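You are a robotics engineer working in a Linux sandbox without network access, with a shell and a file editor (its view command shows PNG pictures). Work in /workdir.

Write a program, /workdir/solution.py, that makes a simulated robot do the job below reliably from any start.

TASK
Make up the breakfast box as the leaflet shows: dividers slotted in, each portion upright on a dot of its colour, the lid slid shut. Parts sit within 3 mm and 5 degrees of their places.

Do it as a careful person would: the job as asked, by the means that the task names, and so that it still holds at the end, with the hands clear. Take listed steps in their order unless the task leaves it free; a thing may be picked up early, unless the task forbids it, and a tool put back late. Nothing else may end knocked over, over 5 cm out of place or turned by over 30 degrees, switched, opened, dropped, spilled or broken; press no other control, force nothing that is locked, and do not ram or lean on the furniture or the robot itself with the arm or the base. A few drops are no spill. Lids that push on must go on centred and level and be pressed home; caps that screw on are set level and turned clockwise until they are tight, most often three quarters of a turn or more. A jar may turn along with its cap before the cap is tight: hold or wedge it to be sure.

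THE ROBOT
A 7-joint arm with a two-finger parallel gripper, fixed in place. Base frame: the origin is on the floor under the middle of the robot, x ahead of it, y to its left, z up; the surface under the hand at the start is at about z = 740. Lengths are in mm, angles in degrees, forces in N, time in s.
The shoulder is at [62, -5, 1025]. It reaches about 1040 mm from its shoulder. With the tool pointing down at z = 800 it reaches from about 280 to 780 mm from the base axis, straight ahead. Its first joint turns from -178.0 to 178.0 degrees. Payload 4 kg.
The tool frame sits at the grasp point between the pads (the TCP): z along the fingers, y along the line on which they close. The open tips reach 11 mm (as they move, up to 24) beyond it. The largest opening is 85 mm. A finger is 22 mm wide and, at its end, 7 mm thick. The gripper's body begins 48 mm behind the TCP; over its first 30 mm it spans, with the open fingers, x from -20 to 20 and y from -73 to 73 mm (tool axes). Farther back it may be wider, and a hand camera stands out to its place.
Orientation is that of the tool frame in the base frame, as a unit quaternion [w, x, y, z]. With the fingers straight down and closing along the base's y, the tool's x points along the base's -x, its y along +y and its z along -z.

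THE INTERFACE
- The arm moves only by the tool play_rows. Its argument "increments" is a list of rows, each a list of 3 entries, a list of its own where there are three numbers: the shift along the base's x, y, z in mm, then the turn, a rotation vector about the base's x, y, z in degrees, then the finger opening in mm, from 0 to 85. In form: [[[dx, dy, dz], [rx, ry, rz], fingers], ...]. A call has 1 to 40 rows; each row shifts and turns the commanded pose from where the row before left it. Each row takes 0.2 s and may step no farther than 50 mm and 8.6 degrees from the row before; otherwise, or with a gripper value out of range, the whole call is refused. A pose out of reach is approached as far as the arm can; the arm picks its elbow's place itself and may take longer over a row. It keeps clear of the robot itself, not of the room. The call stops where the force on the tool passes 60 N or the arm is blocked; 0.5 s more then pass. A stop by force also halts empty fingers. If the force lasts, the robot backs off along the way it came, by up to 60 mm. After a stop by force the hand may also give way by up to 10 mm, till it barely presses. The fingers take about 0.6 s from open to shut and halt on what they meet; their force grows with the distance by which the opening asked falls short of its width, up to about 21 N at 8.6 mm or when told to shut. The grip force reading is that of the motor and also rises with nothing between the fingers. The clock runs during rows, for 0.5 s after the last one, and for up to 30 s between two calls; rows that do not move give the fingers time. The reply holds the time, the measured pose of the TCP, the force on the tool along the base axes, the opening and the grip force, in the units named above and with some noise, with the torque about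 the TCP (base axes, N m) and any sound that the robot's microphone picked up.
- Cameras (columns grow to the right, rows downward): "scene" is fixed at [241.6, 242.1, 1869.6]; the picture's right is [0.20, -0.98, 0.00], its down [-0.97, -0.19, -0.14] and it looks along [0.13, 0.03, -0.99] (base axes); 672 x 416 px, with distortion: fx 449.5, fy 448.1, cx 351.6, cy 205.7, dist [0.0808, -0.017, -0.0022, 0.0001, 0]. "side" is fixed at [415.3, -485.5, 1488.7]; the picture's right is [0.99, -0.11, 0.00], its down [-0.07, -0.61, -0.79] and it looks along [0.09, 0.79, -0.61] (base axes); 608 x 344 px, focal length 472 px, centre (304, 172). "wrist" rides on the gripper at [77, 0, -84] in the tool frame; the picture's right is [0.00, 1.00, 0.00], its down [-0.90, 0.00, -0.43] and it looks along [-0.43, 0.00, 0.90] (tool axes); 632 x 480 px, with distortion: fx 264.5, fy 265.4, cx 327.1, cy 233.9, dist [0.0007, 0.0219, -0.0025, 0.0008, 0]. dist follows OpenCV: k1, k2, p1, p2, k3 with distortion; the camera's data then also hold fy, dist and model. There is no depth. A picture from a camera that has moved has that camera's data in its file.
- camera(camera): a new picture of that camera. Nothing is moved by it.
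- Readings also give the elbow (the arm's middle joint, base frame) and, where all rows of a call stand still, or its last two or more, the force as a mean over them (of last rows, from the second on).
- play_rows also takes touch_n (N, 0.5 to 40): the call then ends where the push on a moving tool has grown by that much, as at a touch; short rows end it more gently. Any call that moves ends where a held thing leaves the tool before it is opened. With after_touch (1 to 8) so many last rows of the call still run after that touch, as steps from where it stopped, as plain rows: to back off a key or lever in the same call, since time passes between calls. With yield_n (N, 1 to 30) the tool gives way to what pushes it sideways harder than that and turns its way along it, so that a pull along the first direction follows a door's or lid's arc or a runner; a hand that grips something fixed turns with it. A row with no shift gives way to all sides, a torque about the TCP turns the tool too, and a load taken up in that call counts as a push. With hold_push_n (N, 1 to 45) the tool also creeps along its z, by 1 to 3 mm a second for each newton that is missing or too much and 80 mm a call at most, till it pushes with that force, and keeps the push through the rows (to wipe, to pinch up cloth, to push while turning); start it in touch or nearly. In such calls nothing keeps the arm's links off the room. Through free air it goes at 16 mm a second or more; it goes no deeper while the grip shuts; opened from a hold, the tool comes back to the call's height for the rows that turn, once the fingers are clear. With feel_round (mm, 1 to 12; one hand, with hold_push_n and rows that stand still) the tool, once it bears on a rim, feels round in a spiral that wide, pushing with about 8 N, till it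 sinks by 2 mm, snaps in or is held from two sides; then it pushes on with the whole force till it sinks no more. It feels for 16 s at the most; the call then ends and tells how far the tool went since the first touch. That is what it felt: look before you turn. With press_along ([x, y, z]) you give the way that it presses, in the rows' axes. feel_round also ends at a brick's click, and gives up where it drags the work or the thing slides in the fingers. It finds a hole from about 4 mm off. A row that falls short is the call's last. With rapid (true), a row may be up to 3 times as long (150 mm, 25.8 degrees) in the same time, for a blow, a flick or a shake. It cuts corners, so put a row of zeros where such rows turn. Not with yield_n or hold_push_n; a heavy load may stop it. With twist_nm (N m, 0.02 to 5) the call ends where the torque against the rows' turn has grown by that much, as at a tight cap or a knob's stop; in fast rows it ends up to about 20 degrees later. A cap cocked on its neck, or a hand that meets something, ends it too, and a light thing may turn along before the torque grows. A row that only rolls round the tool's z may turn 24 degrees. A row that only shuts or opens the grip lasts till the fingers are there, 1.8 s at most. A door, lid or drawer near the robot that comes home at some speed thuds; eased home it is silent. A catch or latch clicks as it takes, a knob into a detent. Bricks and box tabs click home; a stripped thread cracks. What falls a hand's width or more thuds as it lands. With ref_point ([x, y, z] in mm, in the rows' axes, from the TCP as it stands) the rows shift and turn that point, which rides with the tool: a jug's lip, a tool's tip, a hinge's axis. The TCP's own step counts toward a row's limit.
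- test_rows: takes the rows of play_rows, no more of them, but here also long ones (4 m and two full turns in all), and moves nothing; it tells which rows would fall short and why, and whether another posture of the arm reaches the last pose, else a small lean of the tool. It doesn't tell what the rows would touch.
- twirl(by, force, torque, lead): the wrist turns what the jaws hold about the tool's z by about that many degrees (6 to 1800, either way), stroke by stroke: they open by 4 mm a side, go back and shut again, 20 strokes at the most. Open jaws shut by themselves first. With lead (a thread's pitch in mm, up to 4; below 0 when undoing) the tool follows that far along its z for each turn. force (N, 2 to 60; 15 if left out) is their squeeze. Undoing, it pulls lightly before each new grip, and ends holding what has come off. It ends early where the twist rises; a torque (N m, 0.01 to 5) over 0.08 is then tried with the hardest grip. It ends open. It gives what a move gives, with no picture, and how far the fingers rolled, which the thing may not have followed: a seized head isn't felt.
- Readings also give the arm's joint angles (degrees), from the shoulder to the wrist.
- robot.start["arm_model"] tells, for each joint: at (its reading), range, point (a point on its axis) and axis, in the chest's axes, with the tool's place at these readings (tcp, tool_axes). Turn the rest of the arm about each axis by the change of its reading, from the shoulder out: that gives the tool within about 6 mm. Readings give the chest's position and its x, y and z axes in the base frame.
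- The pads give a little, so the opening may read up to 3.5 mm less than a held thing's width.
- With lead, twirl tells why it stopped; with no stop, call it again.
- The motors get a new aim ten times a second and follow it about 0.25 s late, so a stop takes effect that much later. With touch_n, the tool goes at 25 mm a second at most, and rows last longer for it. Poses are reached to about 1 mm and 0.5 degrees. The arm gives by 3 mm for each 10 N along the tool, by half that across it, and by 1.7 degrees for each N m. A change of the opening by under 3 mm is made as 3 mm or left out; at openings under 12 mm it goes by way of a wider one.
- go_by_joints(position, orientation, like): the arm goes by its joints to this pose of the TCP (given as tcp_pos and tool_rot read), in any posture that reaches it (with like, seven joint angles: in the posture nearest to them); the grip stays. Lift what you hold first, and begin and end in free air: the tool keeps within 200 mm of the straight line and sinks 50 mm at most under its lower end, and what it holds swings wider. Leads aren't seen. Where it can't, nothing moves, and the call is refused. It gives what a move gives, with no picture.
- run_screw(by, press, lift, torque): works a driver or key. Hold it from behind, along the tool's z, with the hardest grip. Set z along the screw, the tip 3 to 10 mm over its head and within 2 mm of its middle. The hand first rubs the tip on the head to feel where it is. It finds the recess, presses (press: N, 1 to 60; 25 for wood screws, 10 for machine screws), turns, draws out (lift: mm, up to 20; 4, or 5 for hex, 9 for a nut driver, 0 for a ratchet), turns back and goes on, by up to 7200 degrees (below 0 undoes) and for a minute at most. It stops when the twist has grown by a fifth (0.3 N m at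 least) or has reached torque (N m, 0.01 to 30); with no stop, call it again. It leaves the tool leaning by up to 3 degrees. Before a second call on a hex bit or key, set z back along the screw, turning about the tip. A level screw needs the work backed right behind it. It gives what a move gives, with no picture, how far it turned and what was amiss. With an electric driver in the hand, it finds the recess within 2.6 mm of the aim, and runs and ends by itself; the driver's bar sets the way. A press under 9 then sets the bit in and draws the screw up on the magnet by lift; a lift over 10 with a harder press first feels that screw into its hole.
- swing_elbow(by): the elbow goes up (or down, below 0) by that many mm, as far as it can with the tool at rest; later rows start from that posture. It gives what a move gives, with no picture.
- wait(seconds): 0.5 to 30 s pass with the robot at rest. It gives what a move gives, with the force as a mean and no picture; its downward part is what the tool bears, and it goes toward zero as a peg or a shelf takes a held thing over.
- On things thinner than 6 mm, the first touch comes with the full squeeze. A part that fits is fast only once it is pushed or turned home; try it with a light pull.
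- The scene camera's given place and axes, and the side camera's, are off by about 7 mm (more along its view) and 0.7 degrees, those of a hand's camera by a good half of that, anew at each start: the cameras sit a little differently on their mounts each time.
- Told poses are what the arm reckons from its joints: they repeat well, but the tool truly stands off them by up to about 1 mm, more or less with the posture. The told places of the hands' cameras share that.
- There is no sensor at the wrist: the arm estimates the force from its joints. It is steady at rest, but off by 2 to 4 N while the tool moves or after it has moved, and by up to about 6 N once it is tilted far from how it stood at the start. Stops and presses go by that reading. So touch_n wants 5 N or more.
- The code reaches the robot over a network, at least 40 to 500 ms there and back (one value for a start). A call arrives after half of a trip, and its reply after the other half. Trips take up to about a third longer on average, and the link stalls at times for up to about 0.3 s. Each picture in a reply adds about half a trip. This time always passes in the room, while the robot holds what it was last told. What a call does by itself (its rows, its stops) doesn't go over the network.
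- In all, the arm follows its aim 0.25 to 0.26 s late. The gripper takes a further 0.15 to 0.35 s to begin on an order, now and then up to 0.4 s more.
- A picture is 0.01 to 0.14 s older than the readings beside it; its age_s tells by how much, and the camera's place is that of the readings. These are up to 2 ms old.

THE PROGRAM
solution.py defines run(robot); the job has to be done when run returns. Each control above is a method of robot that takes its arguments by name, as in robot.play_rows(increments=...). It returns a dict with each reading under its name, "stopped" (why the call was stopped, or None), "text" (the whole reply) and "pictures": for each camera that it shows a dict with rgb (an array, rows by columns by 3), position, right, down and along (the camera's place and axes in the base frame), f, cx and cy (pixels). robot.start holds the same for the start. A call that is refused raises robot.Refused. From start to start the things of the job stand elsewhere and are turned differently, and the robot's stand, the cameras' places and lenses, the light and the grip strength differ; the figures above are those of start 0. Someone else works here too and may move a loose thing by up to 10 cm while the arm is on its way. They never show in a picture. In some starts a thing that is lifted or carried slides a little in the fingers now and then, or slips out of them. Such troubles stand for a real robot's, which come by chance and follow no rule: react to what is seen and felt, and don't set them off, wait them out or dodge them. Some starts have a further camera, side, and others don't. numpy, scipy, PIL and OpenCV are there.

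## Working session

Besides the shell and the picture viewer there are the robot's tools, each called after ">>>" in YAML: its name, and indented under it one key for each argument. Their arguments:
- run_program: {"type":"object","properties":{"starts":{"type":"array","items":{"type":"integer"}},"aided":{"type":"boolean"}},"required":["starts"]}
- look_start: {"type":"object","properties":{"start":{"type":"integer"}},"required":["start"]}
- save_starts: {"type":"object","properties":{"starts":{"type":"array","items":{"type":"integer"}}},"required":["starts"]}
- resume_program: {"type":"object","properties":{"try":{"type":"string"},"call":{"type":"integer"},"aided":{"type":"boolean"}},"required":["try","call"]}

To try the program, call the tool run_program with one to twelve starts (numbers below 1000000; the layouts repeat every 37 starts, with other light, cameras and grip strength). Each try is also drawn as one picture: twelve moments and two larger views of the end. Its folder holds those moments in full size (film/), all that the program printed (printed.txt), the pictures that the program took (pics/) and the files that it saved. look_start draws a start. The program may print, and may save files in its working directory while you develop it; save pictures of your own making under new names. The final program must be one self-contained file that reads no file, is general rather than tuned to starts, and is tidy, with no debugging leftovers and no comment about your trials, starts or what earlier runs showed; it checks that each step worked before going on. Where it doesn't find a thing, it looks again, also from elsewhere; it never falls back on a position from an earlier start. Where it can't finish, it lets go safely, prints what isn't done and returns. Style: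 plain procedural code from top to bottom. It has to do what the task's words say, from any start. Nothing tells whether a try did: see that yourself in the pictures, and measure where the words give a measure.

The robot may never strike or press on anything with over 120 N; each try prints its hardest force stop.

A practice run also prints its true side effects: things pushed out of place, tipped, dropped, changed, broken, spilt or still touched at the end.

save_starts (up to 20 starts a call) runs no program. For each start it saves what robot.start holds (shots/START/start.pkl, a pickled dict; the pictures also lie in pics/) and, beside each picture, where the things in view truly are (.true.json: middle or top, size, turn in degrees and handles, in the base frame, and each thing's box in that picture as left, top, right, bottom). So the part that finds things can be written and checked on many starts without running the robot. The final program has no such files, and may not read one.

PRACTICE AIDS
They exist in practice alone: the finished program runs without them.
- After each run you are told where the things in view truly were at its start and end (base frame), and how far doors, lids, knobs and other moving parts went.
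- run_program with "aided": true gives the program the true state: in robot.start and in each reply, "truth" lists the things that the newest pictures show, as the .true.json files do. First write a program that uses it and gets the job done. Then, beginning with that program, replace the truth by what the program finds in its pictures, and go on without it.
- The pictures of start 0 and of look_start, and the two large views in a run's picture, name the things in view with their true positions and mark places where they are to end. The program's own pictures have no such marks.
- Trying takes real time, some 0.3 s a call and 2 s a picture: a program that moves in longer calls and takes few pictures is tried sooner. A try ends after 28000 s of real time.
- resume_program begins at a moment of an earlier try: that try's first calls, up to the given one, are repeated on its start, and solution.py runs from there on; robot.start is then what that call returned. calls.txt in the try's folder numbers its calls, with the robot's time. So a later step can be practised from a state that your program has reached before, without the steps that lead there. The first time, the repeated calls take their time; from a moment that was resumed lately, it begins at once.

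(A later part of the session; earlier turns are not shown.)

View /workdir/v/a.png

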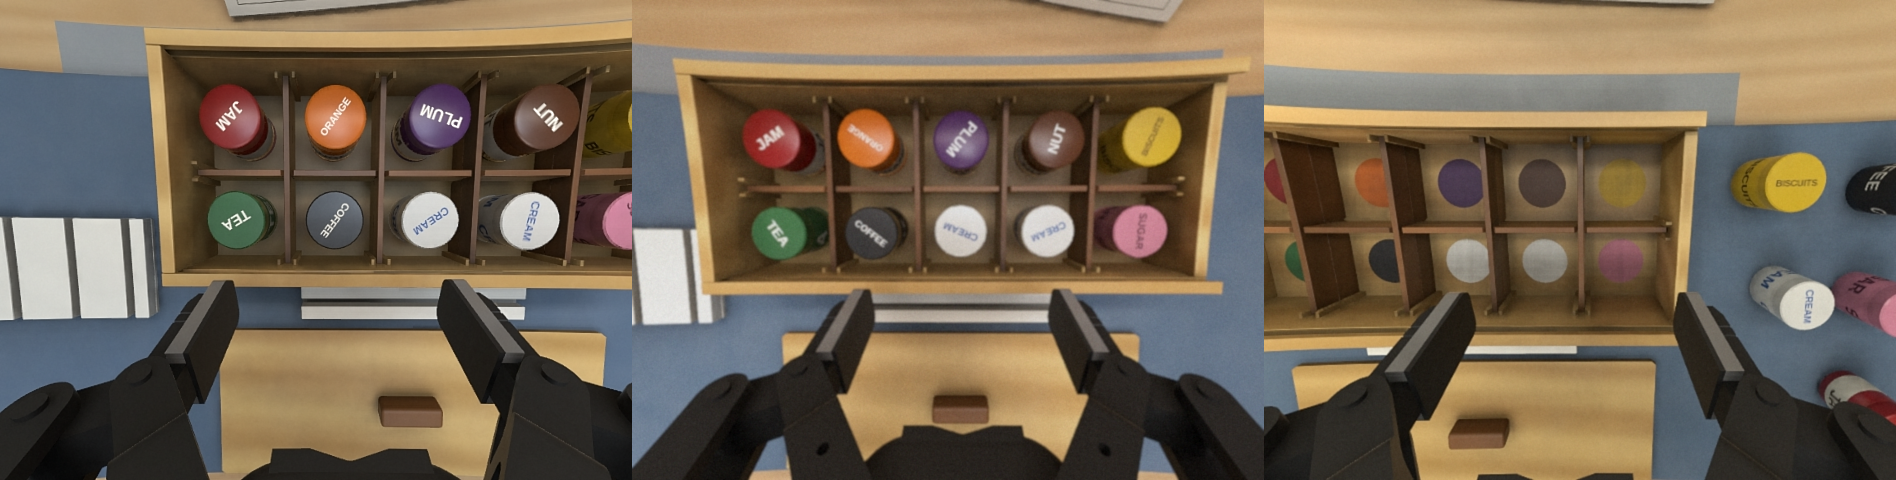

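```bash
cd /workdir && wc src/*.py && python3 final.py; cat src/00_head.py src/10_geom.py src/20_arm.py src/25_clear.py
```

```text
    82    609   4095 src/00_head.py
    66    179   1563 src/10_geom.py
   220   1117   8945 src/20_arm.py
    66    341   2764 src/25_clear.py
   284   1710  12986 src/30_cam.py
   207   1137   9071 src/40_box.py
   147   1092   8743 src/45_hunt.py
   259   1569  12395 src/50_dividers.py
   219   1578  11707 src/55_fallen.py
   342   2445  18323 src/60_portion_sight.py
   332   2124  16656 src/70_portions.py
   228   1309   9894 src/80_lid.py
    32    140   1318 src/90_run.py
  2484  15350 118460 total
unused enter_lid at
undefined set()
lines 2449 long [(500, 124), (542, 121), (557, 123), (711, 124), (755, 132), (933, 122), (940, 126), (951, 121), (960, 121), (961, 124), (967, 124), (968, 130), (978, 122), (984, 132), (985, 125), (1015, 127), (1079, 124), (1095, 127), (1157, 121), (1160, 124), (1168, 125), (1344, 132), (1345, 122), (1463, 123), (1467, 125), (1475, 130), (1511, 127), (1882, 131), (1921, 121), (1949, 121), (1965, 125), (1991, 122), (2025, 123), (2027, 124), (2176, 129)]
"""Make up the breakfast box: dividers, back row, front row, sliding lid.

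Lengths are in mm and angles in degrees. Once the box is found, all poses are
in the bench frame: the origin is in the middle of the box's floor as it first
stood, x runs along the box toward the end where the lid goes in, y toward the
back row, z up.
"""
import functools
import itertools
import math
from types import SimpleNamespace

import cv2
import numpy as np
from scipy.ndimage import gaussian_filter1d, map_coordinates
from scipy.optimize import least_squares, linear_sum_assignment
from scipy.signal import find_peaks
from scipy.spatial.transform import Rotation

# The box and its parts.
FLOOR_IN_BASE = 755.2
MAT, TABLE, TABLE_EDGE = -6.0, -15.0, -290.0
PITCH, DOT_RADIUS = 64.0, 19.0
INNER, WALL = np.array([158.0, 62.0]), 8.0
RIM, SILL = 61.5, 51.5
LONG, SHORT, THICK, HIGH = 315.0, 123.0, 4.0, 34.0
LONG_RACK, SHORT_RACK, RACK_HEIGHT = np.array([180.0, 28.0]), np.array([80.0, 166.0]), 14.0
LID, HANDLE = np.array([324.0, 131.0, 5.0]), np.array([48.0, 15.0, 18.0])
GROOVE, LID_PLAY, LID_SHUT = 52.0, 0.8, 4.0
MOUTH = INNER[0] + WALL

# The dots in the leaflet's order: the back row, then the front row.
COLOURS = ["red", "orange", "purple", "brown", "yellow",
           "green", "black", "white", "white", "pink"]
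DOTS = np.array([[(i - 2) * PITCH, side * PITCH / 2, 0.0]
                 for side in (1, -1) for i in range(5)])

# How each dot differs from the wood around it, in lightness, redness and yellowness.
DOT_SHADES = {"red": (-0.38, 0.5, -0.05), "orange": (-0.21, 0.14, 0.3), "purple": (-0.39, 0.09, -0.48),
              "brown": (-0.41, 0.08, -0.11), "yellow": (-0.03, 0.0, 0.3), "green": (-0.44, -0.52, -0.23),
              "black": (-0.85, -0.12, -0.35), "white": (0.32, -0.15, -0.39), "pink": (0.09, 0.13, -0.27)}

# Each surface's palest and deepest tone, against white and the picture's middle lightness.
TONES = {"red": ((0.15, 0.35, 0.13), (-0.7, 1.25, 0.63)), "orange": ((0.3, 0.38, 0.52), (-0.35, 0.66, 1.6)),
         "purple": ((0.1, 0.12, -0.12), (-0.6, 0.5, -0.45)), "brown": ((-0.1, 0.16, 0.16), (-0.75, 0.35, 0.46)),
         "yellow": ((0.35, 0.09, 0.52), (-0.1, 0.15, 1.35)), "green": ((0.1, -0.2, 0.05), (-0.55, -0.6, 0.15)),
         "black": ((-0.1, -0.02, -0.04), (-1.4, 0.03, 0.02)), "white": ((0.75, -0.02, -0.04), (0.2, -0.04, -0.06)),
         "pink": ((0.5, 0.24, -0.02), (-0.1, 0.39, 0.02)), "mat": ((0.05, -0.13, -0.21), (-0.3, -0.21, -0.33)),
         "wood": ((0.35, 0.11, 0.25), (-0.1, 0.18, 0.4), (0.45, 0.12, 0.38), (-0.5, 0.27, 0.75))}

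# The portions: radius and height by colour. Those in JARS have a white label and a rounded foot.
PORTIONS = {"red": (19.0, 46.0), "orange": (19.0, 46.0), "purple": (19.0, 46.0), "brown": (19.0, 46.0),
            "yellow": (18.5, 46.0), "green": (18.5, 44.0), "black": (18.5, 44.0),
            "white": (18.5, 40.0), "pink": (18.5, 40.0)}
JARS = ("red", "orange", "purple", "brown")
ROUNDING = {True: (1.5, 4.0), False: (0.5, 0.5)}
LABEL_EDGES = (-14.0, 2.8)
RELEASE = 3.5
ASTRIDE = 28.5
PLAIN = 0.024

# The arm.
UPPER_ARM, FOREARM, WRIST_TO_TCP = 420.8, 314.3, 309.5
TRAVEL = 124.0
# Sections of a finger: how far behind the tip, how thick from the pad's face, half the width.
FINGER = ([(back, 7.3, 11.0) for back in np.arange(0, 37, 3.5)]
          + [(back, 13.5, 7.0) for back in np.arange(6.5, 39, 3.5)]
          + [(40, 17.0, 13), (45, 24.5, 14), (50, 29.0, 14), (55, 33.7, 14), (63, 33.7, 18), (71, 33.7, 20)])
# Spheres round the gripper's body, its camera and the wrist: x, y, z and radius in the tool frame.
BODY = np.array([(0, -20, -68, 24), (0, 20, -68, 24), (0, 0, -105, 44), (0, 0, -140, 48), (0, 0, -190, 52),
                 (0, 0, -250, 60), (0, 0, -310, 72), (72, 0, -98, 32), (45, 0, -125, 30)], float)
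X, Y, Z = np.eye(3)
ORIGIN = SimpleNamespace(p=np.zeros(3), R=np.eye(3))

arm = SimpleNamespace()
bench = SimpleNamespace(astray=None, dividers=0, portions=[None] * len(COLOURS), packed=set(), handled=set(), lid=None)


class Trouble(Exception):
    """A step that could not be done."""


# ---------------------------------------------------------------- geometry

def turn(vector):
    return Rotation.from_rotvec(vector, degrees=True).as_matrix()


def turn_of(R):
    return Rotation.from_matrix(R).as_rotvec(degrees=True)


def unit(v):
    return v / np.maximum(np.linalg.norm(v, axis=-1, keepdims=True), 1e-9)


def wrap(angle, period=360.0):
    return (angle + period / 2) % period - period / 2


def heading(v):
    return math.degrees(math.atan2(v[1], v[0]))


def level(angle):
    """The level unit vector with this heading."""
    return np.array([math.cos(math.radians(angle)), math.sin(math.radians(angle)), 0.0])


def angle_between(a, b):
    return math.degrees(math.atan2(np.linalg.norm(np.cross(a, b)), np.dot(a, b)))


def tool_down(yaw, tilt=0.0):
    """Fingers down, the camera toward yaw; a positive tilt points them that way too."""
    return turn(Z * yaw) @ np.diag([1.0, -1.0, -1.0]) @ turn(Y * tilt)


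def pose(p, R):
    return SimpleNamespace(p=np.array(p, float), R=np.array(R, float))


def chain(a, b):
    """Pose b, given in the frame of pose a, in a's own frame of reference."""
    return pose(a.p + a.R @ b.p, a.R @ b.R)


def inverse(a):
    return pose(-a.p @ a.R, a.R.T)


def shifted(a, shift):
    return pose(a.p + shift, a.R)


def nudged(a, x):
    """Pose a, shifted by x[:3] and turned by x[3:6] in its own axes."""
    return chain(a, pose(x[:3], turn(x[3:6])))


def place(a, points):
    return np.asarray(points) @ a.R.T + a.p


def local(a, points):
    return (np.asarray(points) - a.p) @ a.R


# --------------------------------------------------------------------- arm

def start_arm(robot):
    model = robot.start["arm_model"]
    arm.robot = robot
    arm.base = ORIGIN
    arm.shoulder = np.array(robot.start["chest position"]) + [*model["point"][0][:2], model["point"][1][2]]
    arm.opening = 85.0
    arm.camera_error = np.zeros(6)
    arm.gain = np.ones(3, np.float32)
    arm.mounts = []
    arm.held = None
    arm.shunned = []
    note(robot.start)
    arm.aim = arm.at
    note_mount(robot.start["pictures"]["wrist"])


def note(reply):
    w, x, y, z = reply["tool_rot"]
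    arm.reading = reply
    arm.at = chain(arm.base, pose(reply["tcp_pos"], Rotation.from_quat([x, y, z, w]).as_matrix()))
    arm.width = reply["gripper_width"]
    arm.force = arm.base.R @ reply["force"]


def use_frame(frame):
    """Reckon all poses from now on in this frame, which is given in the present one."""
    back = inverse(frame)
    arm.base, arm.aim, arm.at = (chain(back, a) for a in (arm.base, arm.aim, arm.at))


def shoulder():
    return place(arm.base, arm.shoulder)


def raised_arm(tool):
    """The upper arm and the forearm as vectors, with the elbow at its highest; None if out of reach."""
    span = tool.p - WRIST_TO_TCP * tool.R[:, 2] - shoulder()
    length = np.linalg.norm(span)
    if length > UPPER_ARM + FOREARM - 1 or math.hypot(*span[:2]) < 240:
        return None
    along = span / length
    foot = (UPPER_ARM ** 2 - FOREARM ** 2 + length ** 2) / (2 * length)
    upper = foot * along + math.sqrt(UPPER_ARM ** 2 - foot ** 2) * unit(Z - along * along[2])
    return upper, span - upper


def reach_margin(tool, least_bend=2.0, most_elbow=135.0):
    """Degrees left to the nearest limit of elbow and wrist with the elbow up; below 0 if out of reach.

    The wrist has to stay bent downward: where it passes through straight, it flips.
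    """
    z, links = tool.R[:, 2], raised_arm(tool)
    if links is None:
        return -90.0
    upper, fore = links
    elbow, wrist = angle_between(upper, fore), angle_between(fore, z)
    roll = angle_between(np.cross(z, np.cross(fore, z)), tool.R[:, 0])
    bend = math.degrees(math.atan2(np.cross(fore, z) @ unit(np.cross(upper, fore)), fore @ z))
    return min(elbow - 28, most_elbow - elbow, wrist - 20, 108 - wrist, 150 - roll, bend - least_bend)


def swing_and_yaw(tool, roll=0.0):
    """The tool's lean and its yaw, the yaw unwrapped so that the last joint lies near roll."""
    z = tool.R[:, 2]
    swing = unit(np.cross(-Z, z)) * angle_between(-Z, z)
    ahead = heading(arm.base.R[:, 0])
    outward = ahead + wrap(heading(tool.p - WRIST_TO_TCP * z - shoulder()) - ahead)
    return swing, outward + roll + wrap(heading(turn(-swing) @ tool.R[:, 0]) - outward - roll)


def play(rows, **options):
    """Play rows of (shift, turn, opening); returns why they were stopped, or None."""
    for first in range(0, len(rows), 40):
        batch = rows[first:first + 40]
        note(arm.robot.play_rows(
            increments=[[(s @ arm.base.R).tolist(), (t @ arm.base.R).tolist(), min(float(g), 85.0)]
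                        for s, t, g in batch],
            **options))
        for shift, rotation, arm.opening in batch:
            arm.aim = pose(arm.aim.p + shift, turn(rotation) @ arm.aim.R)
        stopped, error = arm.reading["stopped"], chain(inverse(arm.aim), arm.at)
        debug_lag(error)
        if np.linalg.norm(error.p) > 7 + 0.6 * np.linalg.norm(arm.force) or np.linalg.norm(turn_of(error.R)) > 5:
            stopped = stopped or "it fell short"
        if stopped:
            arm.aim = arm.at
        if arm.held and ("left the tool" in (stopped or "") or arm.width < arm.held.width - 5):
            name, arm.held = arm.held.name, None
            raise Trouble(f"the {name} slipped out of the fingers")
        if stopped:
            return stopped
    return None


def rows_to(goal, start, opening, step, swivel):
    roll = arm.reading["joint angles"][6]
    swing0, yaw0 = swing_and_yaw(start, roll if start is arm.aim else 0.0)
    swing1, yaw1 = swing_and_yaw(goal)
    count = max(1, math.ceil(np.linalg.norm(goal.p - start.p) / step),
                math.ceil((abs(yaw1 - yaw0) + np.linalg.norm(swing1 - swing0)) / swivel))
    path = [turn(swing0 + (swing1 - swing0) * k) @ tool_down(yaw0 + (yaw1 - yaw0) * k)
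            for k in np.linspace(0, 1, count + 1)]
    return [((goal.p - start.p) / count, turn_of(b @ a.T), opening) for a, b in zip(path, path[1:])]


def move(*goals, opening=None, step=40.0, swivel=8.0, **options):
    """Move the tool through these poses along straight lines; returns why it was stopped, or None."""
    opening = arm.opening if opening is None else opening
    rows = []
    for start, goal in zip((arm.aim, *goals), goals):
        rows += rows_to(goal, start, opening, step, swivel)
    return play(rows, **options)


def raise_elbow():
    """Keep the elbow up, away from the furniture."""
    links = raised_arm(arm.aim)
    if links:
        sag = (shoulder() + links[0] - place(arm.base, arm.reading["elbow"]))[2]
        if sag > 12:
            note(arm.robot.swing_elbow(by=float(sag)))


def unwind():
    """High over the table, take up the usual posture again: elbow up, wrist bent down and not rolled."""
    move(shifted(arm.aim, Z * max(0.0, 200 - arm.aim.p[2])), step=20.0)
    ahead = heading(np.array([150.0, -120.0, 0.0]) - shoulder())
    tool = pose(shoulder() * [1, 1, 0] + 540 * level(ahead) + Z * 300, tool_down(ahead, 15.0))
    move(pose(tool.p, tool_down(heading(arm.aim.R[:, 0]))))
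    raise_elbow()
    told = chain(inverse(arm.base), tool)
    x, y, z, w = Rotation.from_matrix(told.R).as_quat()
    note(arm.robot.go_by_joints(position=told.p.tolist(), orientation=[w, x, y, z],
                                like=[heading(told.p - arm.shoulder), 10, 0, 95, 0, 60, 0]))
    arm.aim = arm.at


def travel(goal, opening=None):
    """Go up, across and down to a pose, and get there in the usual posture."""
    for again in (True, False):
        height = max(TRAVEL, min(arm.aim.p[2], goal.p[2]))
        way = [shifted(a, Z * (height - a.p[2])) for a in (arm.aim, goal) if a.p[2] < height - 1]
        if np.linalg.norm(goal.p - arm.aim.p) < 12:
            way = []
        stopped = move(*way, goal, opening=opening)
        if not stopped and arm.reading["joint angles"][5] > 0:
            return raise_elbow()
        debug("unwind", stopped, arm.reading["joint angles"])
        if again:
            unwind()
    arm.shunned.append((goal, 70.0))
    raise Trouble(f"the arm did not get where it should: {stopped or 'its wrist flipped'}")


def set_fingers(opening):
    still = np.zeros(3)
    return play([(still, still, opening)] * 2)


def settle():
    """Let the arm come to rest; unless it presses on something, bring the reckoned aim toward the measured pose."""
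    note(arm.robot.wait(seconds=0.5))
    error = chain(inverse(arm.aim), arm.at)
    if np.linalg.norm(arm.force) < 7:
        arm.aim = nudged(arm.aim, 0.3 * np.r_[error.p, turn_of(error.R)])


def lower(goal, height, force, way=Z):
    """Come down to a pose, at last against this way and feeling for a touch; True if kept from it."""
    near = shifted(goal, way * height)
    stopped = (move(shifted(near, Z * max(0.0, (arm.aim.p - near.p)[2])), near, step=15.0)
               or move(goal, step=4.0, touch_n=force))
    return bool(stopped) and (arm.at.p - goal.p) @ way > 2.0


def reach_down(tool, height, name, way=Z):
    """Come down to take a thing; a pose at which the fingers meet something is not tried again."""
    if lower(tool, height, 8.0, way):
        arm.shunned.append((tool, 10.0))
        raise Trouble(f"the fingers met something beside the {name}")


def grasp(name, solid, width, opening):
    """Shut the fingers on a thing of this width; solid is its shape in the tool's frame."""
    set_fingers(opening)
    if not width - 6 < arm.width < width + 4.5:
        raise Trouble(f"the {name} was missed")
    arm.held = SimpleNamespace(name=name, width=arm.width, origin=arm.aim, **vars(solid))


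def release(gap):
    """Open the fingers by this much and draw them up."""
    opening, arm.held = arm.held.width + gap, None
    set_fingers(opening)
    move(shifted(arm.aim, Z * 40), step=6.0)


def free_hand():
    """Put a held thing back where it was taken, and bring the hand up and open."""
    if arm.held:
        origin = arm.held.origin
        travel(shifted(origin, Z * 70))
        lower(origin, 35.0, 10.0)
        release(6.0)
    move(shifted(arm.aim, Z * max(0.0, TRAVEL - arm.aim.p[2])), step=15.0)
    set_fingers(85.0)


def tool_for(at):
    """The tool's pose that brings the held thing to this pose."""
    return chain(at, inverse(arm.held.pose))


def tip_reach(opening):
    """How far the fingertips stand out beyond the TCP."""
    return float(np.interp(opening, [0, 20, 40, 60, 85], [23.6, 23.7, 22.0, 18.7, 10.7]))


# --------------------------------------------------------------- clearance

def block(frame, centre, size):
    return SimpleNamespace(pose=chain(frame, pose(centre, np.eye(3))), half=np.array(size) / 2, round=False)


def can(frame, radius, height):
    return SimpleNamespace(pose=frame, half=np.array([radius, radius, height / 2]), round=True)


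def held_solids(tool):
    """What the hand holds, with the tool at this pose."""
    if arm.held is None:
        return []
    return [SimpleNamespace(pose=chain(tool, arm.held.pose), half=arm.held.half, round=arm.held.round)]


def distance_to(solid, points):
    inside = local(solid.pose, points)
    if solid.round:
        beyond = np.stack([np.hypot(inside[..., 0], inside[..., 1]), np.abs(inside[..., 2])], -1) - solid.half[1:]
    else:
        beyond = np.abs(inside) - solid.half
    return np.linalg.norm(np.maximum(beyond, 0), axis=-1) + np.minimum(beyond.max(axis=-1), 0)


@functools.lru_cache(maxsize=None)
def hand_spheres(opening):
    tip = tip_reach(opening)
    fingers = [(x, side * (opening / 2 + out), tip - back, 0.0) for back, thick, half in FINGER
               for side in (1, -1) for out in np.linspace(0, thick, 5 if back < 7 else 2)
               for x in np.linspace(-half, half, 7 if back < 7 else 5)]
    return np.vstack([fingers, BODY])


def clearance(tool, opening, solids, ground=MAT):
    """The least gap between the hand and these solids, the ground, the leaflet, or the walls and cabinet.

    Over a portion that has rolled toward the leaflet, the air is free.
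    """
    spheres = hand_spheres(opening)
    points, radii = place(tool, spheres[:, :3]), spheres[:, 3]
    x, y, z = points.T
    behind = [np.where(np.abs(x) < 300, 95.0, 135.0) - y]
    behind += [42.0 - np.hypot(x - at.p[0], y - at.p[1]) for at in bench.portions if at and at.p[1] > 70]
    gaps = [z - np.where(radii > 0, MAT + 20, ground),
            np.max(behind, axis=0) + 0.2 * np.minimum(z, 350.0),
            x + 520.0,
            np.hypot(np.maximum(560.0 - x, 0), np.maximum(195.0 - z, 0))]
    gaps += [distance_to(solid, points) for solid in solids]
    return float(np.min(np.min(gaps, axis=0) - radii))


def shunned(tool):
    """Whether a pose is much like one that has failed in this step."""
    return any(np.linalg.norm(tool.p - failed.p) + np.linalg.norm(turn_of(tool.R @ failed.R.T)) / 2 < radius
               for failed, radius in arm.shunned)


def reachable(tool):
    """Whether the arm can take this pose and also go straight up from it to travel."""
    above = shifted(tool, Z * max(0.0, TRAVEL - tool.p[2]))
    return (min(reach_margin(tool), reach_margin(above)) > 0 and clearance(above, 85.0, []) > 5
            and not shunned(tool) and not shunned(above))
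```

```bash
cd /workdir && cat src/30_cam.py src/40_box.py
```

```text
# ----------------------------------------------------------------- cameras

def told_pose(picture):
    axes = np.array([picture["right"], picture["down"], picture["along"]]).T
    return pose(picture["position"], Rotation.from_matrix(axes).as_matrix())


def note_mount(picture):
    """Average the told place of the hand camera on the tool."""
    arm.mounts.append(chain(inverse(arm.at), chain(arm.base, told_pose(picture))))
    arm.mount = pose(np.mean([m.p for m in arm.mounts], axis=0),
                     Rotation.from_matrix([m.R for m in arm.mounts]).mean().as_matrix())


def make_view(picture, on_hand):
    rgb = np.asarray(picture["rgb"], np.float32)[..., :3]
    view = SimpleNamespace(
        rgb=rgb, maps=None, told=told_pose(picture), on_hand=on_hand, width=arm.width,
        focal=np.array([picture["f"], picture.get("fy", picture["f"])]),
        centre=np.array([picture["cx"], picture["cy"]]),
        dist=np.array(picture.get("dist", np.zeros(5)), float))
    return aimed(view, arm.camera_error)


def aimed(view, camera_error):
    """The view with its camera and tool poses in the present frame."""
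    told = chain(arm.base, view.told)
    view.camera = nudged(told, camera_error) if view.on_hand else told
    view.tool = chain(told, inverse(arm.mount)) if view.on_hand else None
    return view


def look():
    settle()
    picture = arm.robot.camera(camera="wrist")["pictures"]["wrist"]
    note_mount(picture)
    return make_view(picture, True)


def project(view, points):
    q = local(view.camera, points)
    depth = np.maximum(q[..., 2], 1e-3)
    x, y = np.clip(q[..., 0] / depth, -1.7, 1.7), np.clip(q[..., 1] / depth, -1.7, 1.7)
    k1, k2, p1, p2, k3 = view.dist
    r = np.minimum(x * x + y * y, 3.0)
    radial = 1 + r * (k1 + r * (k2 + r * k3))
    return view.centre + view.focal * np.stack(
        [x * radial + 2 * p1 * x * y + p2 * (r + 2 * x * x),
         y * radial + 2 * p2 * x * y + p1 * (r + 2 * y * y)], axis=-1)


def in_sight(view, points):
    """Which points lie in the picture and not behind the gripper."""
    uv = project(view, points)
    seen = np.all((uv > 3) & (uv < np.array(view.rgb.shape[1::-1]) - 4), axis=-1)
    if view.on_hand:
        eye = local(view.tool, view.camera.p)
        q = local(view.tool, points)
        for side in np.linspace(-13.0, 13.0, 5):
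            part = (eye[0] - side) / np.maximum(eye[0] - q[..., 0], 1e-3)
            hit = eye + part[..., None] * (q - eye)
            finger = (hit[..., 2] < tip_reach(view.width) + 3) & (np.abs(hit[..., 1]) > view.width / 2 - 2)
            seen &= ~((part < 1) & (finger | (hit[..., 2] < -35)))
    return seen


def first_hit(solids, eye, points, margin):
    """The part of the way from the eye to each point at which it first meets one of these solids, each taken as a block."""
    part = np.full(np.shape(points)[:-1], np.inf)
    for solid in solids:
        start = local(solid.pose, eye)
        span = local(solid.pose, points) - start + 1e-6
        near, far = (-solid.half - margin - start) / span, (solid.half + margin - start) / span
        enter, leave = np.minimum(near, far).max(axis=-1), np.maximum(near, far).min(axis=-1)
        part = np.where((enter <= leave) & (leave >= 0), np.minimum(part, enter), part)
    return part


def seen_past(solids, margin=1.0):
    """A test like in_sight that also leaves out what these solids hide."""
    return lambda view, points: in_sight(view, points) & (first_hit(solids, view.camera.p, points, margin) > 1)


def sample(image, uv):
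    where = [uv[..., 1], uv[..., 0]]
    if image.ndim == 2:
        return map_coordinates(image, where, order=1, mode="nearest")
    return np.stack([sample(image[..., c], uv) for c in range(image.shape[2])], axis=-1)


def grid(low, high, cell, height):
    xs, ys = (np.arange(a, b, cell) for a, b in zip(low, high))
    return np.stack([*np.meshgrid(xs, ys), np.full((len(ys), len(xs)), float(height))], axis=-1)


def plan_view(view, image, points):
    """The image as seen from above on a grid of points, and which of them are in sight."""
    uv = project(view, points).astype(np.float32)
    return cv2.remap(image, uv, None, cv2.INTER_LINEAR), in_sight(view, points)


def shade(rgb):
    """Colours as lightness, redness and yellowness, on a logarithmic scale."""
    r, g, b = np.moveaxis(np.log(np.asarray(rgb, np.float32) + 6), -1, 0)
    return np.stack([(r + g + b) / 3, r - g, (r + g) / 2 - b], axis=-1)


def unshade(tones):
    light, red, yellow = np.moveaxis(tones, -1, 0)
    return np.exp(np.stack([light + red / 2 + yellow / 3, light - red / 2 + yellow / 3, light - 2 * yellow / 3], -1)) - 6


def colour_maps(view):
    """For each kind of surface, how likely it is at each pixel; bright tones clip as they do in the picture."""
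    if view.maps is None:
        spread = np.float32([0.2, 0.04, 0.06])
        tone = shade(cv2.GaussianBlur(view.rgb, (0, 0), 0.8) * arm.gain)
        middle = np.median(tone[:260, :, 0])
        pixels = (tone / spread).reshape(-1, 3)
        likes = {}
        for name, ends in TONES.items():
            tones = np.vstack([np.linspace(pale, deep, 12) + X * (middle + more)
                               for pale, deep in zip(ends[::2], ends[1::2]) for more in (-0.22, 0.0)])
            tones = shade(np.clip(unshade(tones), 0, 255 * arm.gain)) / spread
            gaps = np.min(np.sum(tones ** 2, axis=1)[:, None] - 2 * tones @ pixels.T, axis=0) + np.sum(pixels ** 2, axis=1)
            likes[name] = ((1 + np.maximum(gaps, 0) / 4) ** -3).reshape(tone.shape[:2])
        total = sum(likes.values()) + 0.002
        view.maps = {name: like / total for name, like in likes.items()}
    return view.maps


def mean_plan(views, image_of, points):
    """The mean of the plan views of image_of(view) over the views that see each point."""
    plans = [plan_view(view, image_of(view), points) for view in views]
    return sum(image * seen for image, seen in plans) / np.maximum(sum(seen for _, seen in plans), 1)


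def find_edges(view, image, outline, reach, least):
    """For each point of an outline the strongest edge within reach pixels across it.

    In a one-channel image only steps down toward the outside count. Returns the
    edges' pixels, the outline's normals and which points have an edge.
    """
    points, tangents, outward = outline
    uv = project(view, points)
    normals = unit(project(view, points + 0.5 * tangents) - uv)[:, ::-1] * [1, -1]
    normals *= np.where(np.sum(normals * (project(view, points + 0.5 * outward) - uv), axis=1) < 0, -1, 1)[:, None]
    steps = np.arange(-reach - 2, reach + 2.01, 0.5)
    slope = gaussian_filter1d(sample(image, uv[:, None] + normals[:, None] * steps[:, None]),
                              1.5, axis=1, order=1, mode="nearest") * 2
    strength = np.linalg.norm(slope, axis=2) if image.ndim == 3 else -slope
    peak = (strength[:, 1:-1] >= strength[:, :-2]) & (strength[:, 1:-1] > strength[:, 2:])
    merit = strength[:, 1:-1] * peak * (np.abs(steps[1:-1]) <= reach) * (1 - 0.5 * (steps[1:-1] / reach) ** 2)
    best, rows = merit.argmax(axis=1) + 1, np.arange(len(uv))
    before, top, after = (strength[rows, best + k] for k in (-1, 0, 1))
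    offset = steps[best] + 0.25 * np.clip((after - before) / np.maximum(2 * top - before - after, 1e-9), -1, 1)
    found = (merit.max(axis=1) > 0) & (top > least)
    return uv + normals * offset[:, None], normals, found


def sights_of(views, outline, usable=in_sight, channels=slice(3)):
    """What fit_outline needs of each view; outline(x, eye) gives points, tangents and outward directions."""
    return [(view, view.rgb[..., channels], outline, usable) for view in views]


def fit_outline(sights, spread, reaches, least=2.5):
    """Fit the numbers x of the sights' outlines to the edges in their pictures.

    spread tells how far each number is likely to lie from 0. Returns x and the share
    of the usable outline that has an edge right on it.
    """
    spread = np.asarray(spread, float)
    x = np.zeros(len(spread))
    for reach in reaches:
        edges, expected = [], 0
        for view, image, outline, usable in sights:
            shape = outline(x, view.camera.p)
            seen = usable(view, shape[0]) & shape[2].any(axis=1)
            uv, normals, found = find_edges(view, image, shape, reach, least)
            edges.append((view, outline, uv, normals, found & seen))
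            expected += seen.sum()

        def misses(x):
            return np.concatenate([np.sum((project(view, outline(x, view.camera.p)[0]) - uv) * normals, axis=1)[ok]
                                   for view, outline, uv, normals, ok in edges])

        def residuals(x):
            gaps, scale = misses(x), max(0.5, reach / 4)
            return np.r_[np.sign(gaps) * scale * np.sqrt(np.log1p((gaps / scale) ** 2)), x / spread]

        x = least_squares(residuals, x, x_scale=spread, max_nfev=12).x
    return x, np.sum(np.abs(misses(x)) < 1.0) / (expected + 8)


def line_outline(a, b, outward, spacing):
    a, b = np.array(a, float), np.array(b, float)
    count = max(2, round(np.linalg.norm(b - a) / spacing))
    points = a + (np.arange(count)[:, None] + 0.5) / count * (b - a)
    return points, np.tile(unit(b - a), (count, 1)), np.tile(outward, (count, 1))


def ring_outline(centre, radius, count):
    angles = np.linspace(0, 2 * np.pi, count, endpoint=False)
    outward = np.stack([np.cos(angles), np.sin(angles), np.zeros(count)], axis=1)
    return centre + radius * outward, np.cross(Z, outward), outward


def block_outline(frame, size, eye, spacing):
    """The edges of a block; only those that bound its shape as seen from the eye point outward."""
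    eye, half, axes = local(frame, eye), np.asarray(size) / 2, np.eye(3)
    edges = []
    for (i, j, k), a, b in itertools.product(((0, 1, 2), (1, 2, 0), (2, 0, 1)), (1, -1), (1, -1)):
        outward = a * axes[j] + b * axes[k]
        bounds = (a * eye[j] > half[j]) != (b * eye[k] > half[k])
        edges.append(line_outline((outward - axes[i]) * half, (outward + axes[i]) * half, outward * bounds,
                                  min(spacing, half[i] / 2)))
    return moved_outline(frame, joined(edges))


def joined(outlines):
    return tuple(np.concatenate(parts) for parts in zip(*outlines))


def moved_outline(frame, outline):
    points, tangents, outward = outline
    return place(frame, points), tangents @ frame.R.T, outward @ frame.R.T


def best_matches(maps, patterns, points, yaws):
    """For each cell of a grid the best score and yaw of a pattern laid over the maps.

    Each map has its pattern, an array of (x, y, weight).
    """
    cell = points[0, 1, 0] - points[0, 0, 0]
    height, width = points.shape[:2]
    best = np.full((height, width), -np.inf, np.float32)
    best_yaw = np.zeros_like(best)
    pad = math.ceil(max(np.hypot(p[:, 0], p[:, 1]).max() for p in patterns) / cell) + 1
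    maps = [np.pad(m.astype(np.float32), pad) for m in maps]
    for yaw in yaws:
        score = np.zeros_like(best)
        for image, pattern in zip(maps, patterns):
            spots = np.round(pattern[:, :2] @ turn(Z * yaw)[:2, :2].T / cell).astype(int) + pad
            for (col, row), weight in zip(spots, pattern[:, 2].astype(np.float32)):
                score += weight * image[row:row + height, col:col + width]
        best_yaw[score > best] = yaw
        best = np.maximum(best, score)
    return best, best_yaw


def peak_pose(scores, yaws, points):
    spot = np.unravel_index(scores.argmax(), scores.shape)
    return pose(points[spot], turn(Z * float(yaws[spot]))), float(scores[spot])


def peaks(scores, points, count, apart, least):
    """The grid indices of the highest scores that lie this far apart."""
    scores = scores.copy()
    for _ in range(count):
        spot = np.unravel_index(scores.argmax(), scores.shape)
        if scores[spot] < least:
            return
        yield spot
        scores[np.linalg.norm(points - points[spot], axis=-1) < apart] = -np.inf


def viewpoint(target, distance, yaw, tilt):
    """The tool pose from which the hand camera sees the target a little above its picture's middle."""
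    R = tool_down(yaw, tilt)
    gaze = arm.mount.R @ turn(X * 12.0) @ Z
    return pose(target - R @ (distance * gaze + arm.mount.p), R)


def look_at(target, distance, yaw=90.0, tilt=15.0):
    """Look at a target from the view nearest to the one asked for that the arm can take."""
    changes = itertools.product(range(-180, 180, 10), range(-20, 55, 5), range(0, 121, 20))
    for more, lean, farther in sorted(changes, key=lambda c: abs(c[0]) + 2 * abs(c[1] - tilt) + c[2] / 2):
        tool = viewpoint(np.asarray(target, float), distance + farther, yaw + more, lean)
        if tool.p[2] > 100 and reach_margin(tool, 20.0, 127.0) > 2 and clearance(tool, 85.0, []) > 15 and not shunned(tool):
            travel(tool)
            return look()
    raise Trouble("there is no place to look from")


# ----------------------------------------------------------------- the box

def divider_size(index):
    return np.array([SHORT if index else LONG, THICK, HIGH])


def plate(at, index):
    return block(at, np.zeros(3), divider_size(index))


def divider_slot(index):
    """Where the long divider (0) and the short ones (1 to 4) belong."""
    if index == 0:
        return chain(bench.box, pose(Z * HIGH / 2, np.eye(3)))
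    return chain(bench.box, pose([(index - 2.5) * PITCH, 0, HIGH / 2], turn(Z * 90)))


def dot_place(index):
    return chain(bench.box, pose(DOTS[index] + Z * PORTIONS[COLOURS[index]][1] / 2, np.eye(3)))


def box_block():
    return block(bench.box, Z * RIM / 2, (*2 * (INNER + WALL), RIM))


def box_walls():
    (length, width), middle = INNER + WALL / 2, RIM / 2
    return [block(bench.box, (0, width, middle), (2 * length + WALL, WALL, RIM)),
            block(bench.box, (0, -width, middle), (2 * length + WALL, WALL, RIM)),
            block(bench.box, (-length, 0, middle), (WALL, 2 * width, RIM)),
            block(bench.box, (length, 0, SILL / 2), (WALL, 2 * width, SILL))]


def box_floor():
    return block(bench.box, Z * MAT / 2, (*2 * (INNER + WALL), -MAT))


def dot_solids(colours):
    return [block(bench.box, dot, (2 * DOT_RADIUS, 2 * DOT_RADIUS, 0.0)) for dot, colour in zip(DOTS, COLOURS) if colour in colours]


def box_solids():
    """The box's walls and what has been put into it."""
    dividers = [plate(divider_slot(index), index) for index in range(bench.dividers)]
    portions = [can(dot_place(index), *PORTIONS[COLOURS[index]]) for index in bench.packed]
    return box_walls() + dividers + portions


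@functools.lru_cache(maxsize=None)
def dots_outline():
    return joined([ring_outline(dot, DOT_RADIUS, 24) for dot in DOTS])


def rim_outline(eye):
    """The edges of the box's rim; an outer edge counts only where the wall's outer face is out of view."""
    edges = []
    for side, (more, out) in itertools.product((1, -1), ((0.0, -1), (WALL, 1))):
        (x, y), end = INNER + more, SILL if side > 0 else RIM
        along, across = side * out * ((out < 0) | (side * eye[:2] < (x, y)))
        edges.append(line_outline((2 - x, side * y, RIM), (x - 8, side * y, RIM), Y * across, 4.0))
        edges.append(line_outline((side * x, 6 - y, end), (side * x, y - 6, end), X * along, 3.0))
    return joined(edges)


def spot_box(view, low, high, height, yaws):
    """The box's rough pose from its pattern of dots, and about how many dots bear it out."""
    points = grid(low, high, 4.0, height)
    image, seen = plan_view(view, cv2.blur(view.rgb, (2, 2)), points)
    image = np.clip(image, 0, 255).astype(np.uint8)
    contrast = shade(cv2.blur(image, (3, 3))) - shade(cv2.medianBlur(image, 19))
    maps = [np.exp(-0.5 * np.sum(((contrast - DOT_SHADES[c]) / [0.2, 0.11, 0.15]) ** 2, axis=-1)) for c in COLOURS]
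    maps = [cv2.dilate(cv2.blur(m * seen, (3, 3)), np.ones((3, 3))) for m in maps]
    patterns = [np.array([[x, y, 1.0]]) for x, y, _ in DOTS]
    return peak_pose(*best_matches(maps, patterns, points, yaws), points)


def outward_yaw(point):
    return heading(point - shoulder())


def find_box():
    """Find the box roughly, and set up the bench frame on it."""
    pictures, home = arm.robot.start["pictures"], arm.at
    for swing in (0.0, 45.0, -45.0, 90.0, -90.0, 0.0):
        if swing:
            spot = turn(Z * swing) @ home.p
            move(pose(spot, tool_down(heading(spot), 20.0)), step=20.0)
            pictures = {name: arm.robot.camera(camera=name)["pictures"][name] for name in pictures}
        found, score = max((spot_box(make_view(picture, name == "wrist"), (-500, -1000), (1100, 1000),
                                     FLOOR_IN_BASE, range(0, 360, 3)) for name, picture in pictures.items()),
                           key=lambda match: match[1])
        if score > 4.5:
            use_frame(found)
            bench.box = ORIGIN
            return
    raise Trouble("the box was not found")


def fit_camera(views):
    """Measure the box and the hand camera's error together; returns the share of the dots' rims that fit."""
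    spread = np.array([10, 10, 0.5, 2, 5, 5, 5, 0.5, 0.5, 0.5])

    def as_seen(x, view):
        error = chain(view.camera, inverse(nudged(view.camera, x[4:])))
        return chain(error, on_ground(bench.box, x))

    def dots_in(view):
        return sights_of([view], lambda x, eye: moved_outline(as_seen(x, view), dots_outline()),
                         seen_past(box_walls(), 4.0))[0]

    def accept(x):
        bench.box = on_ground(bench.box, x)
        arm.camera_error = arm.camera_error + x[4:]
        for view in views:
            aimed(view, arm.camera_error)

    yaws = heading(bench.box.R[:, 0]) + np.arange(-4, 4.1)
    spots = [(view, *spot_box(view, bench.box.p[:2] - (230, 140), bench.box.p[:2] + (230, 140), 0.0, yaws))
             for view in views]

    def misses(x):
        gaps = [(project(view, place(as_seen(x, view), DOTS)) - project(view, place(spot, DOTS))).ravel() / 8
                for view, spot, score in spots if score > 4]
        return np.concatenate([*gaps, x / spread])

    accept(least_squares(misses, np.zeros(10), x_scale=spread, loss="soft_l1").x)
    for reaches in ((10, 7, 4), (3, 2, 2)):
        x, share = fit_outline([dots_in(view) for view in views], spread, reaches, 3.0)
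        accept(x)
    return share


def balance_colours(views):
    """Take out the camera's colour cast: the dark dots never clip, and together they are nearly grey."""
    rings = [ring_outline(dot, 10.0, 12)[0] for dot, colour in zip(DOTS, COLOURS)
             if colour in ("purple", "brown", "green", "black")]
    dark = np.mean([np.log(np.median(np.vstack([sample(view.rgb, project(view, ring)) for view in views]), axis=0))
                    for ring in rings], axis=0)
    arm.gain = np.float32(np.exp(dark.mean() - dark + [0.02, -0.005, -0.015]))


def calibrate():
    """Look at the dots from all round, and put the bench frame on the box as measured."""
    ahead = outward_yaw(np.zeros(3))
    for _ in range(3):
        views = [look_at(bench.box.p, 330.0, ahead, 20.0)]
        bench.box, _ = spot_box(views[0], (-320, -240), (320, 240), 0.0, np.arange(-30, 30.1, 1.5))
        for along, distance, yaw, tilt in ((-60, 260, 110, 15), (0, 240, 50, 0), (0, 220, 0, 20),
                                           (0, 240, -50, 25), (60, 260, -110, 5)):
            views.append(look_at(place(bench.box, X * along), distance, ahead + yaw, tilt))
        if fit_camera(views) > 0.7:
            use_frame(bench.box)
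            bench.box = ORIGIN
            balance_colours([aimed(view, arm.camera_error) for view in views])
            return
    raise Trouble("the box's dots were not seen well")


def on_ground(at, x):
    return nudged(at, [*x[:3], 0, 0, x[3]])


def fit_box(views, at):
    """The box's pose fitted to its rim and to the dots that can be seen, and the share of them that fit."""
    bench.box = at

    def sights_in(view):
        hiding = held_solids(view.tool) + ([block(bench.lid, np.zeros(3), LID)] if bench.lid else [])
        edges = rim_outline(local(at, view.camera.p))
        return (sights_of([view], lambda x, eye: moved_outline(on_ground(at, x), edges), seen_past(hiding), 0)
                + sights_of([view], lambda x, eye: moved_outline(on_ground(at, x), dots_outline()),
                            seen_past(hiding + box_solids(), 3.0)))

    x, share = fit_outline([sight for view in views for sight in sights_in(view)],
                           [2, 2, 0.4 * len(views), 0.7], (12, 7, 3, 2), 3.0)
    return on_ground(at, x), share


def spot_rim(view, near):
    """The box's rough pose from its rim alone, which shows as a light band."""
    points = grid(near.p[:2] - (320, 220), near.p[:2] + (320, 220), 2.0, RIM)
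    light, seen = plan_view(view, np.log(view.rgb[..., 0] + 6), points)
    band = np.clip(cv2.blur(light, (3, 3)) - cv2.blur(light, (7, 7)), -0.08, 0.08) * seen
    x, y = INNER + WALL / 2
    pattern = np.array([(along, side, 1.0) for along in np.linspace(-x, x, 28) for side in (y, -y)]
                       + [(-x, across, 1.5) for across in np.linspace(-y, y, 12)])
    found, _ = peak_pose(*best_matches([band], [pattern], points, heading(near.R[:, 0]) + np.arange(-35, 35.1)), points)
    return shifted(found, Z * (near.p[2] - RIM))


def track_box(view=None):
    """Measure the box, which stands loose, in this view; without one, or if it is not there, look for it."""
    known = bench.box
    if view:
        bench.box, share = fit_box([view], known)
        if share > 0.6:
            return
    for distance, yaw, tilt in ((290.0, 0, 20), (380.0, 40, 25), (380.0, -40, 10)):
        view = look_at(known.p + Z * 30, distance, outward_yaw(known.p) + yaw, tilt)
        for start in (known, spot_rim(view, known)):
            bench.box, share = fit_box([view], start)
            if share > 0.6:
                return
    bench.box = known
    raise Trouble("the box was lost from sight")
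```

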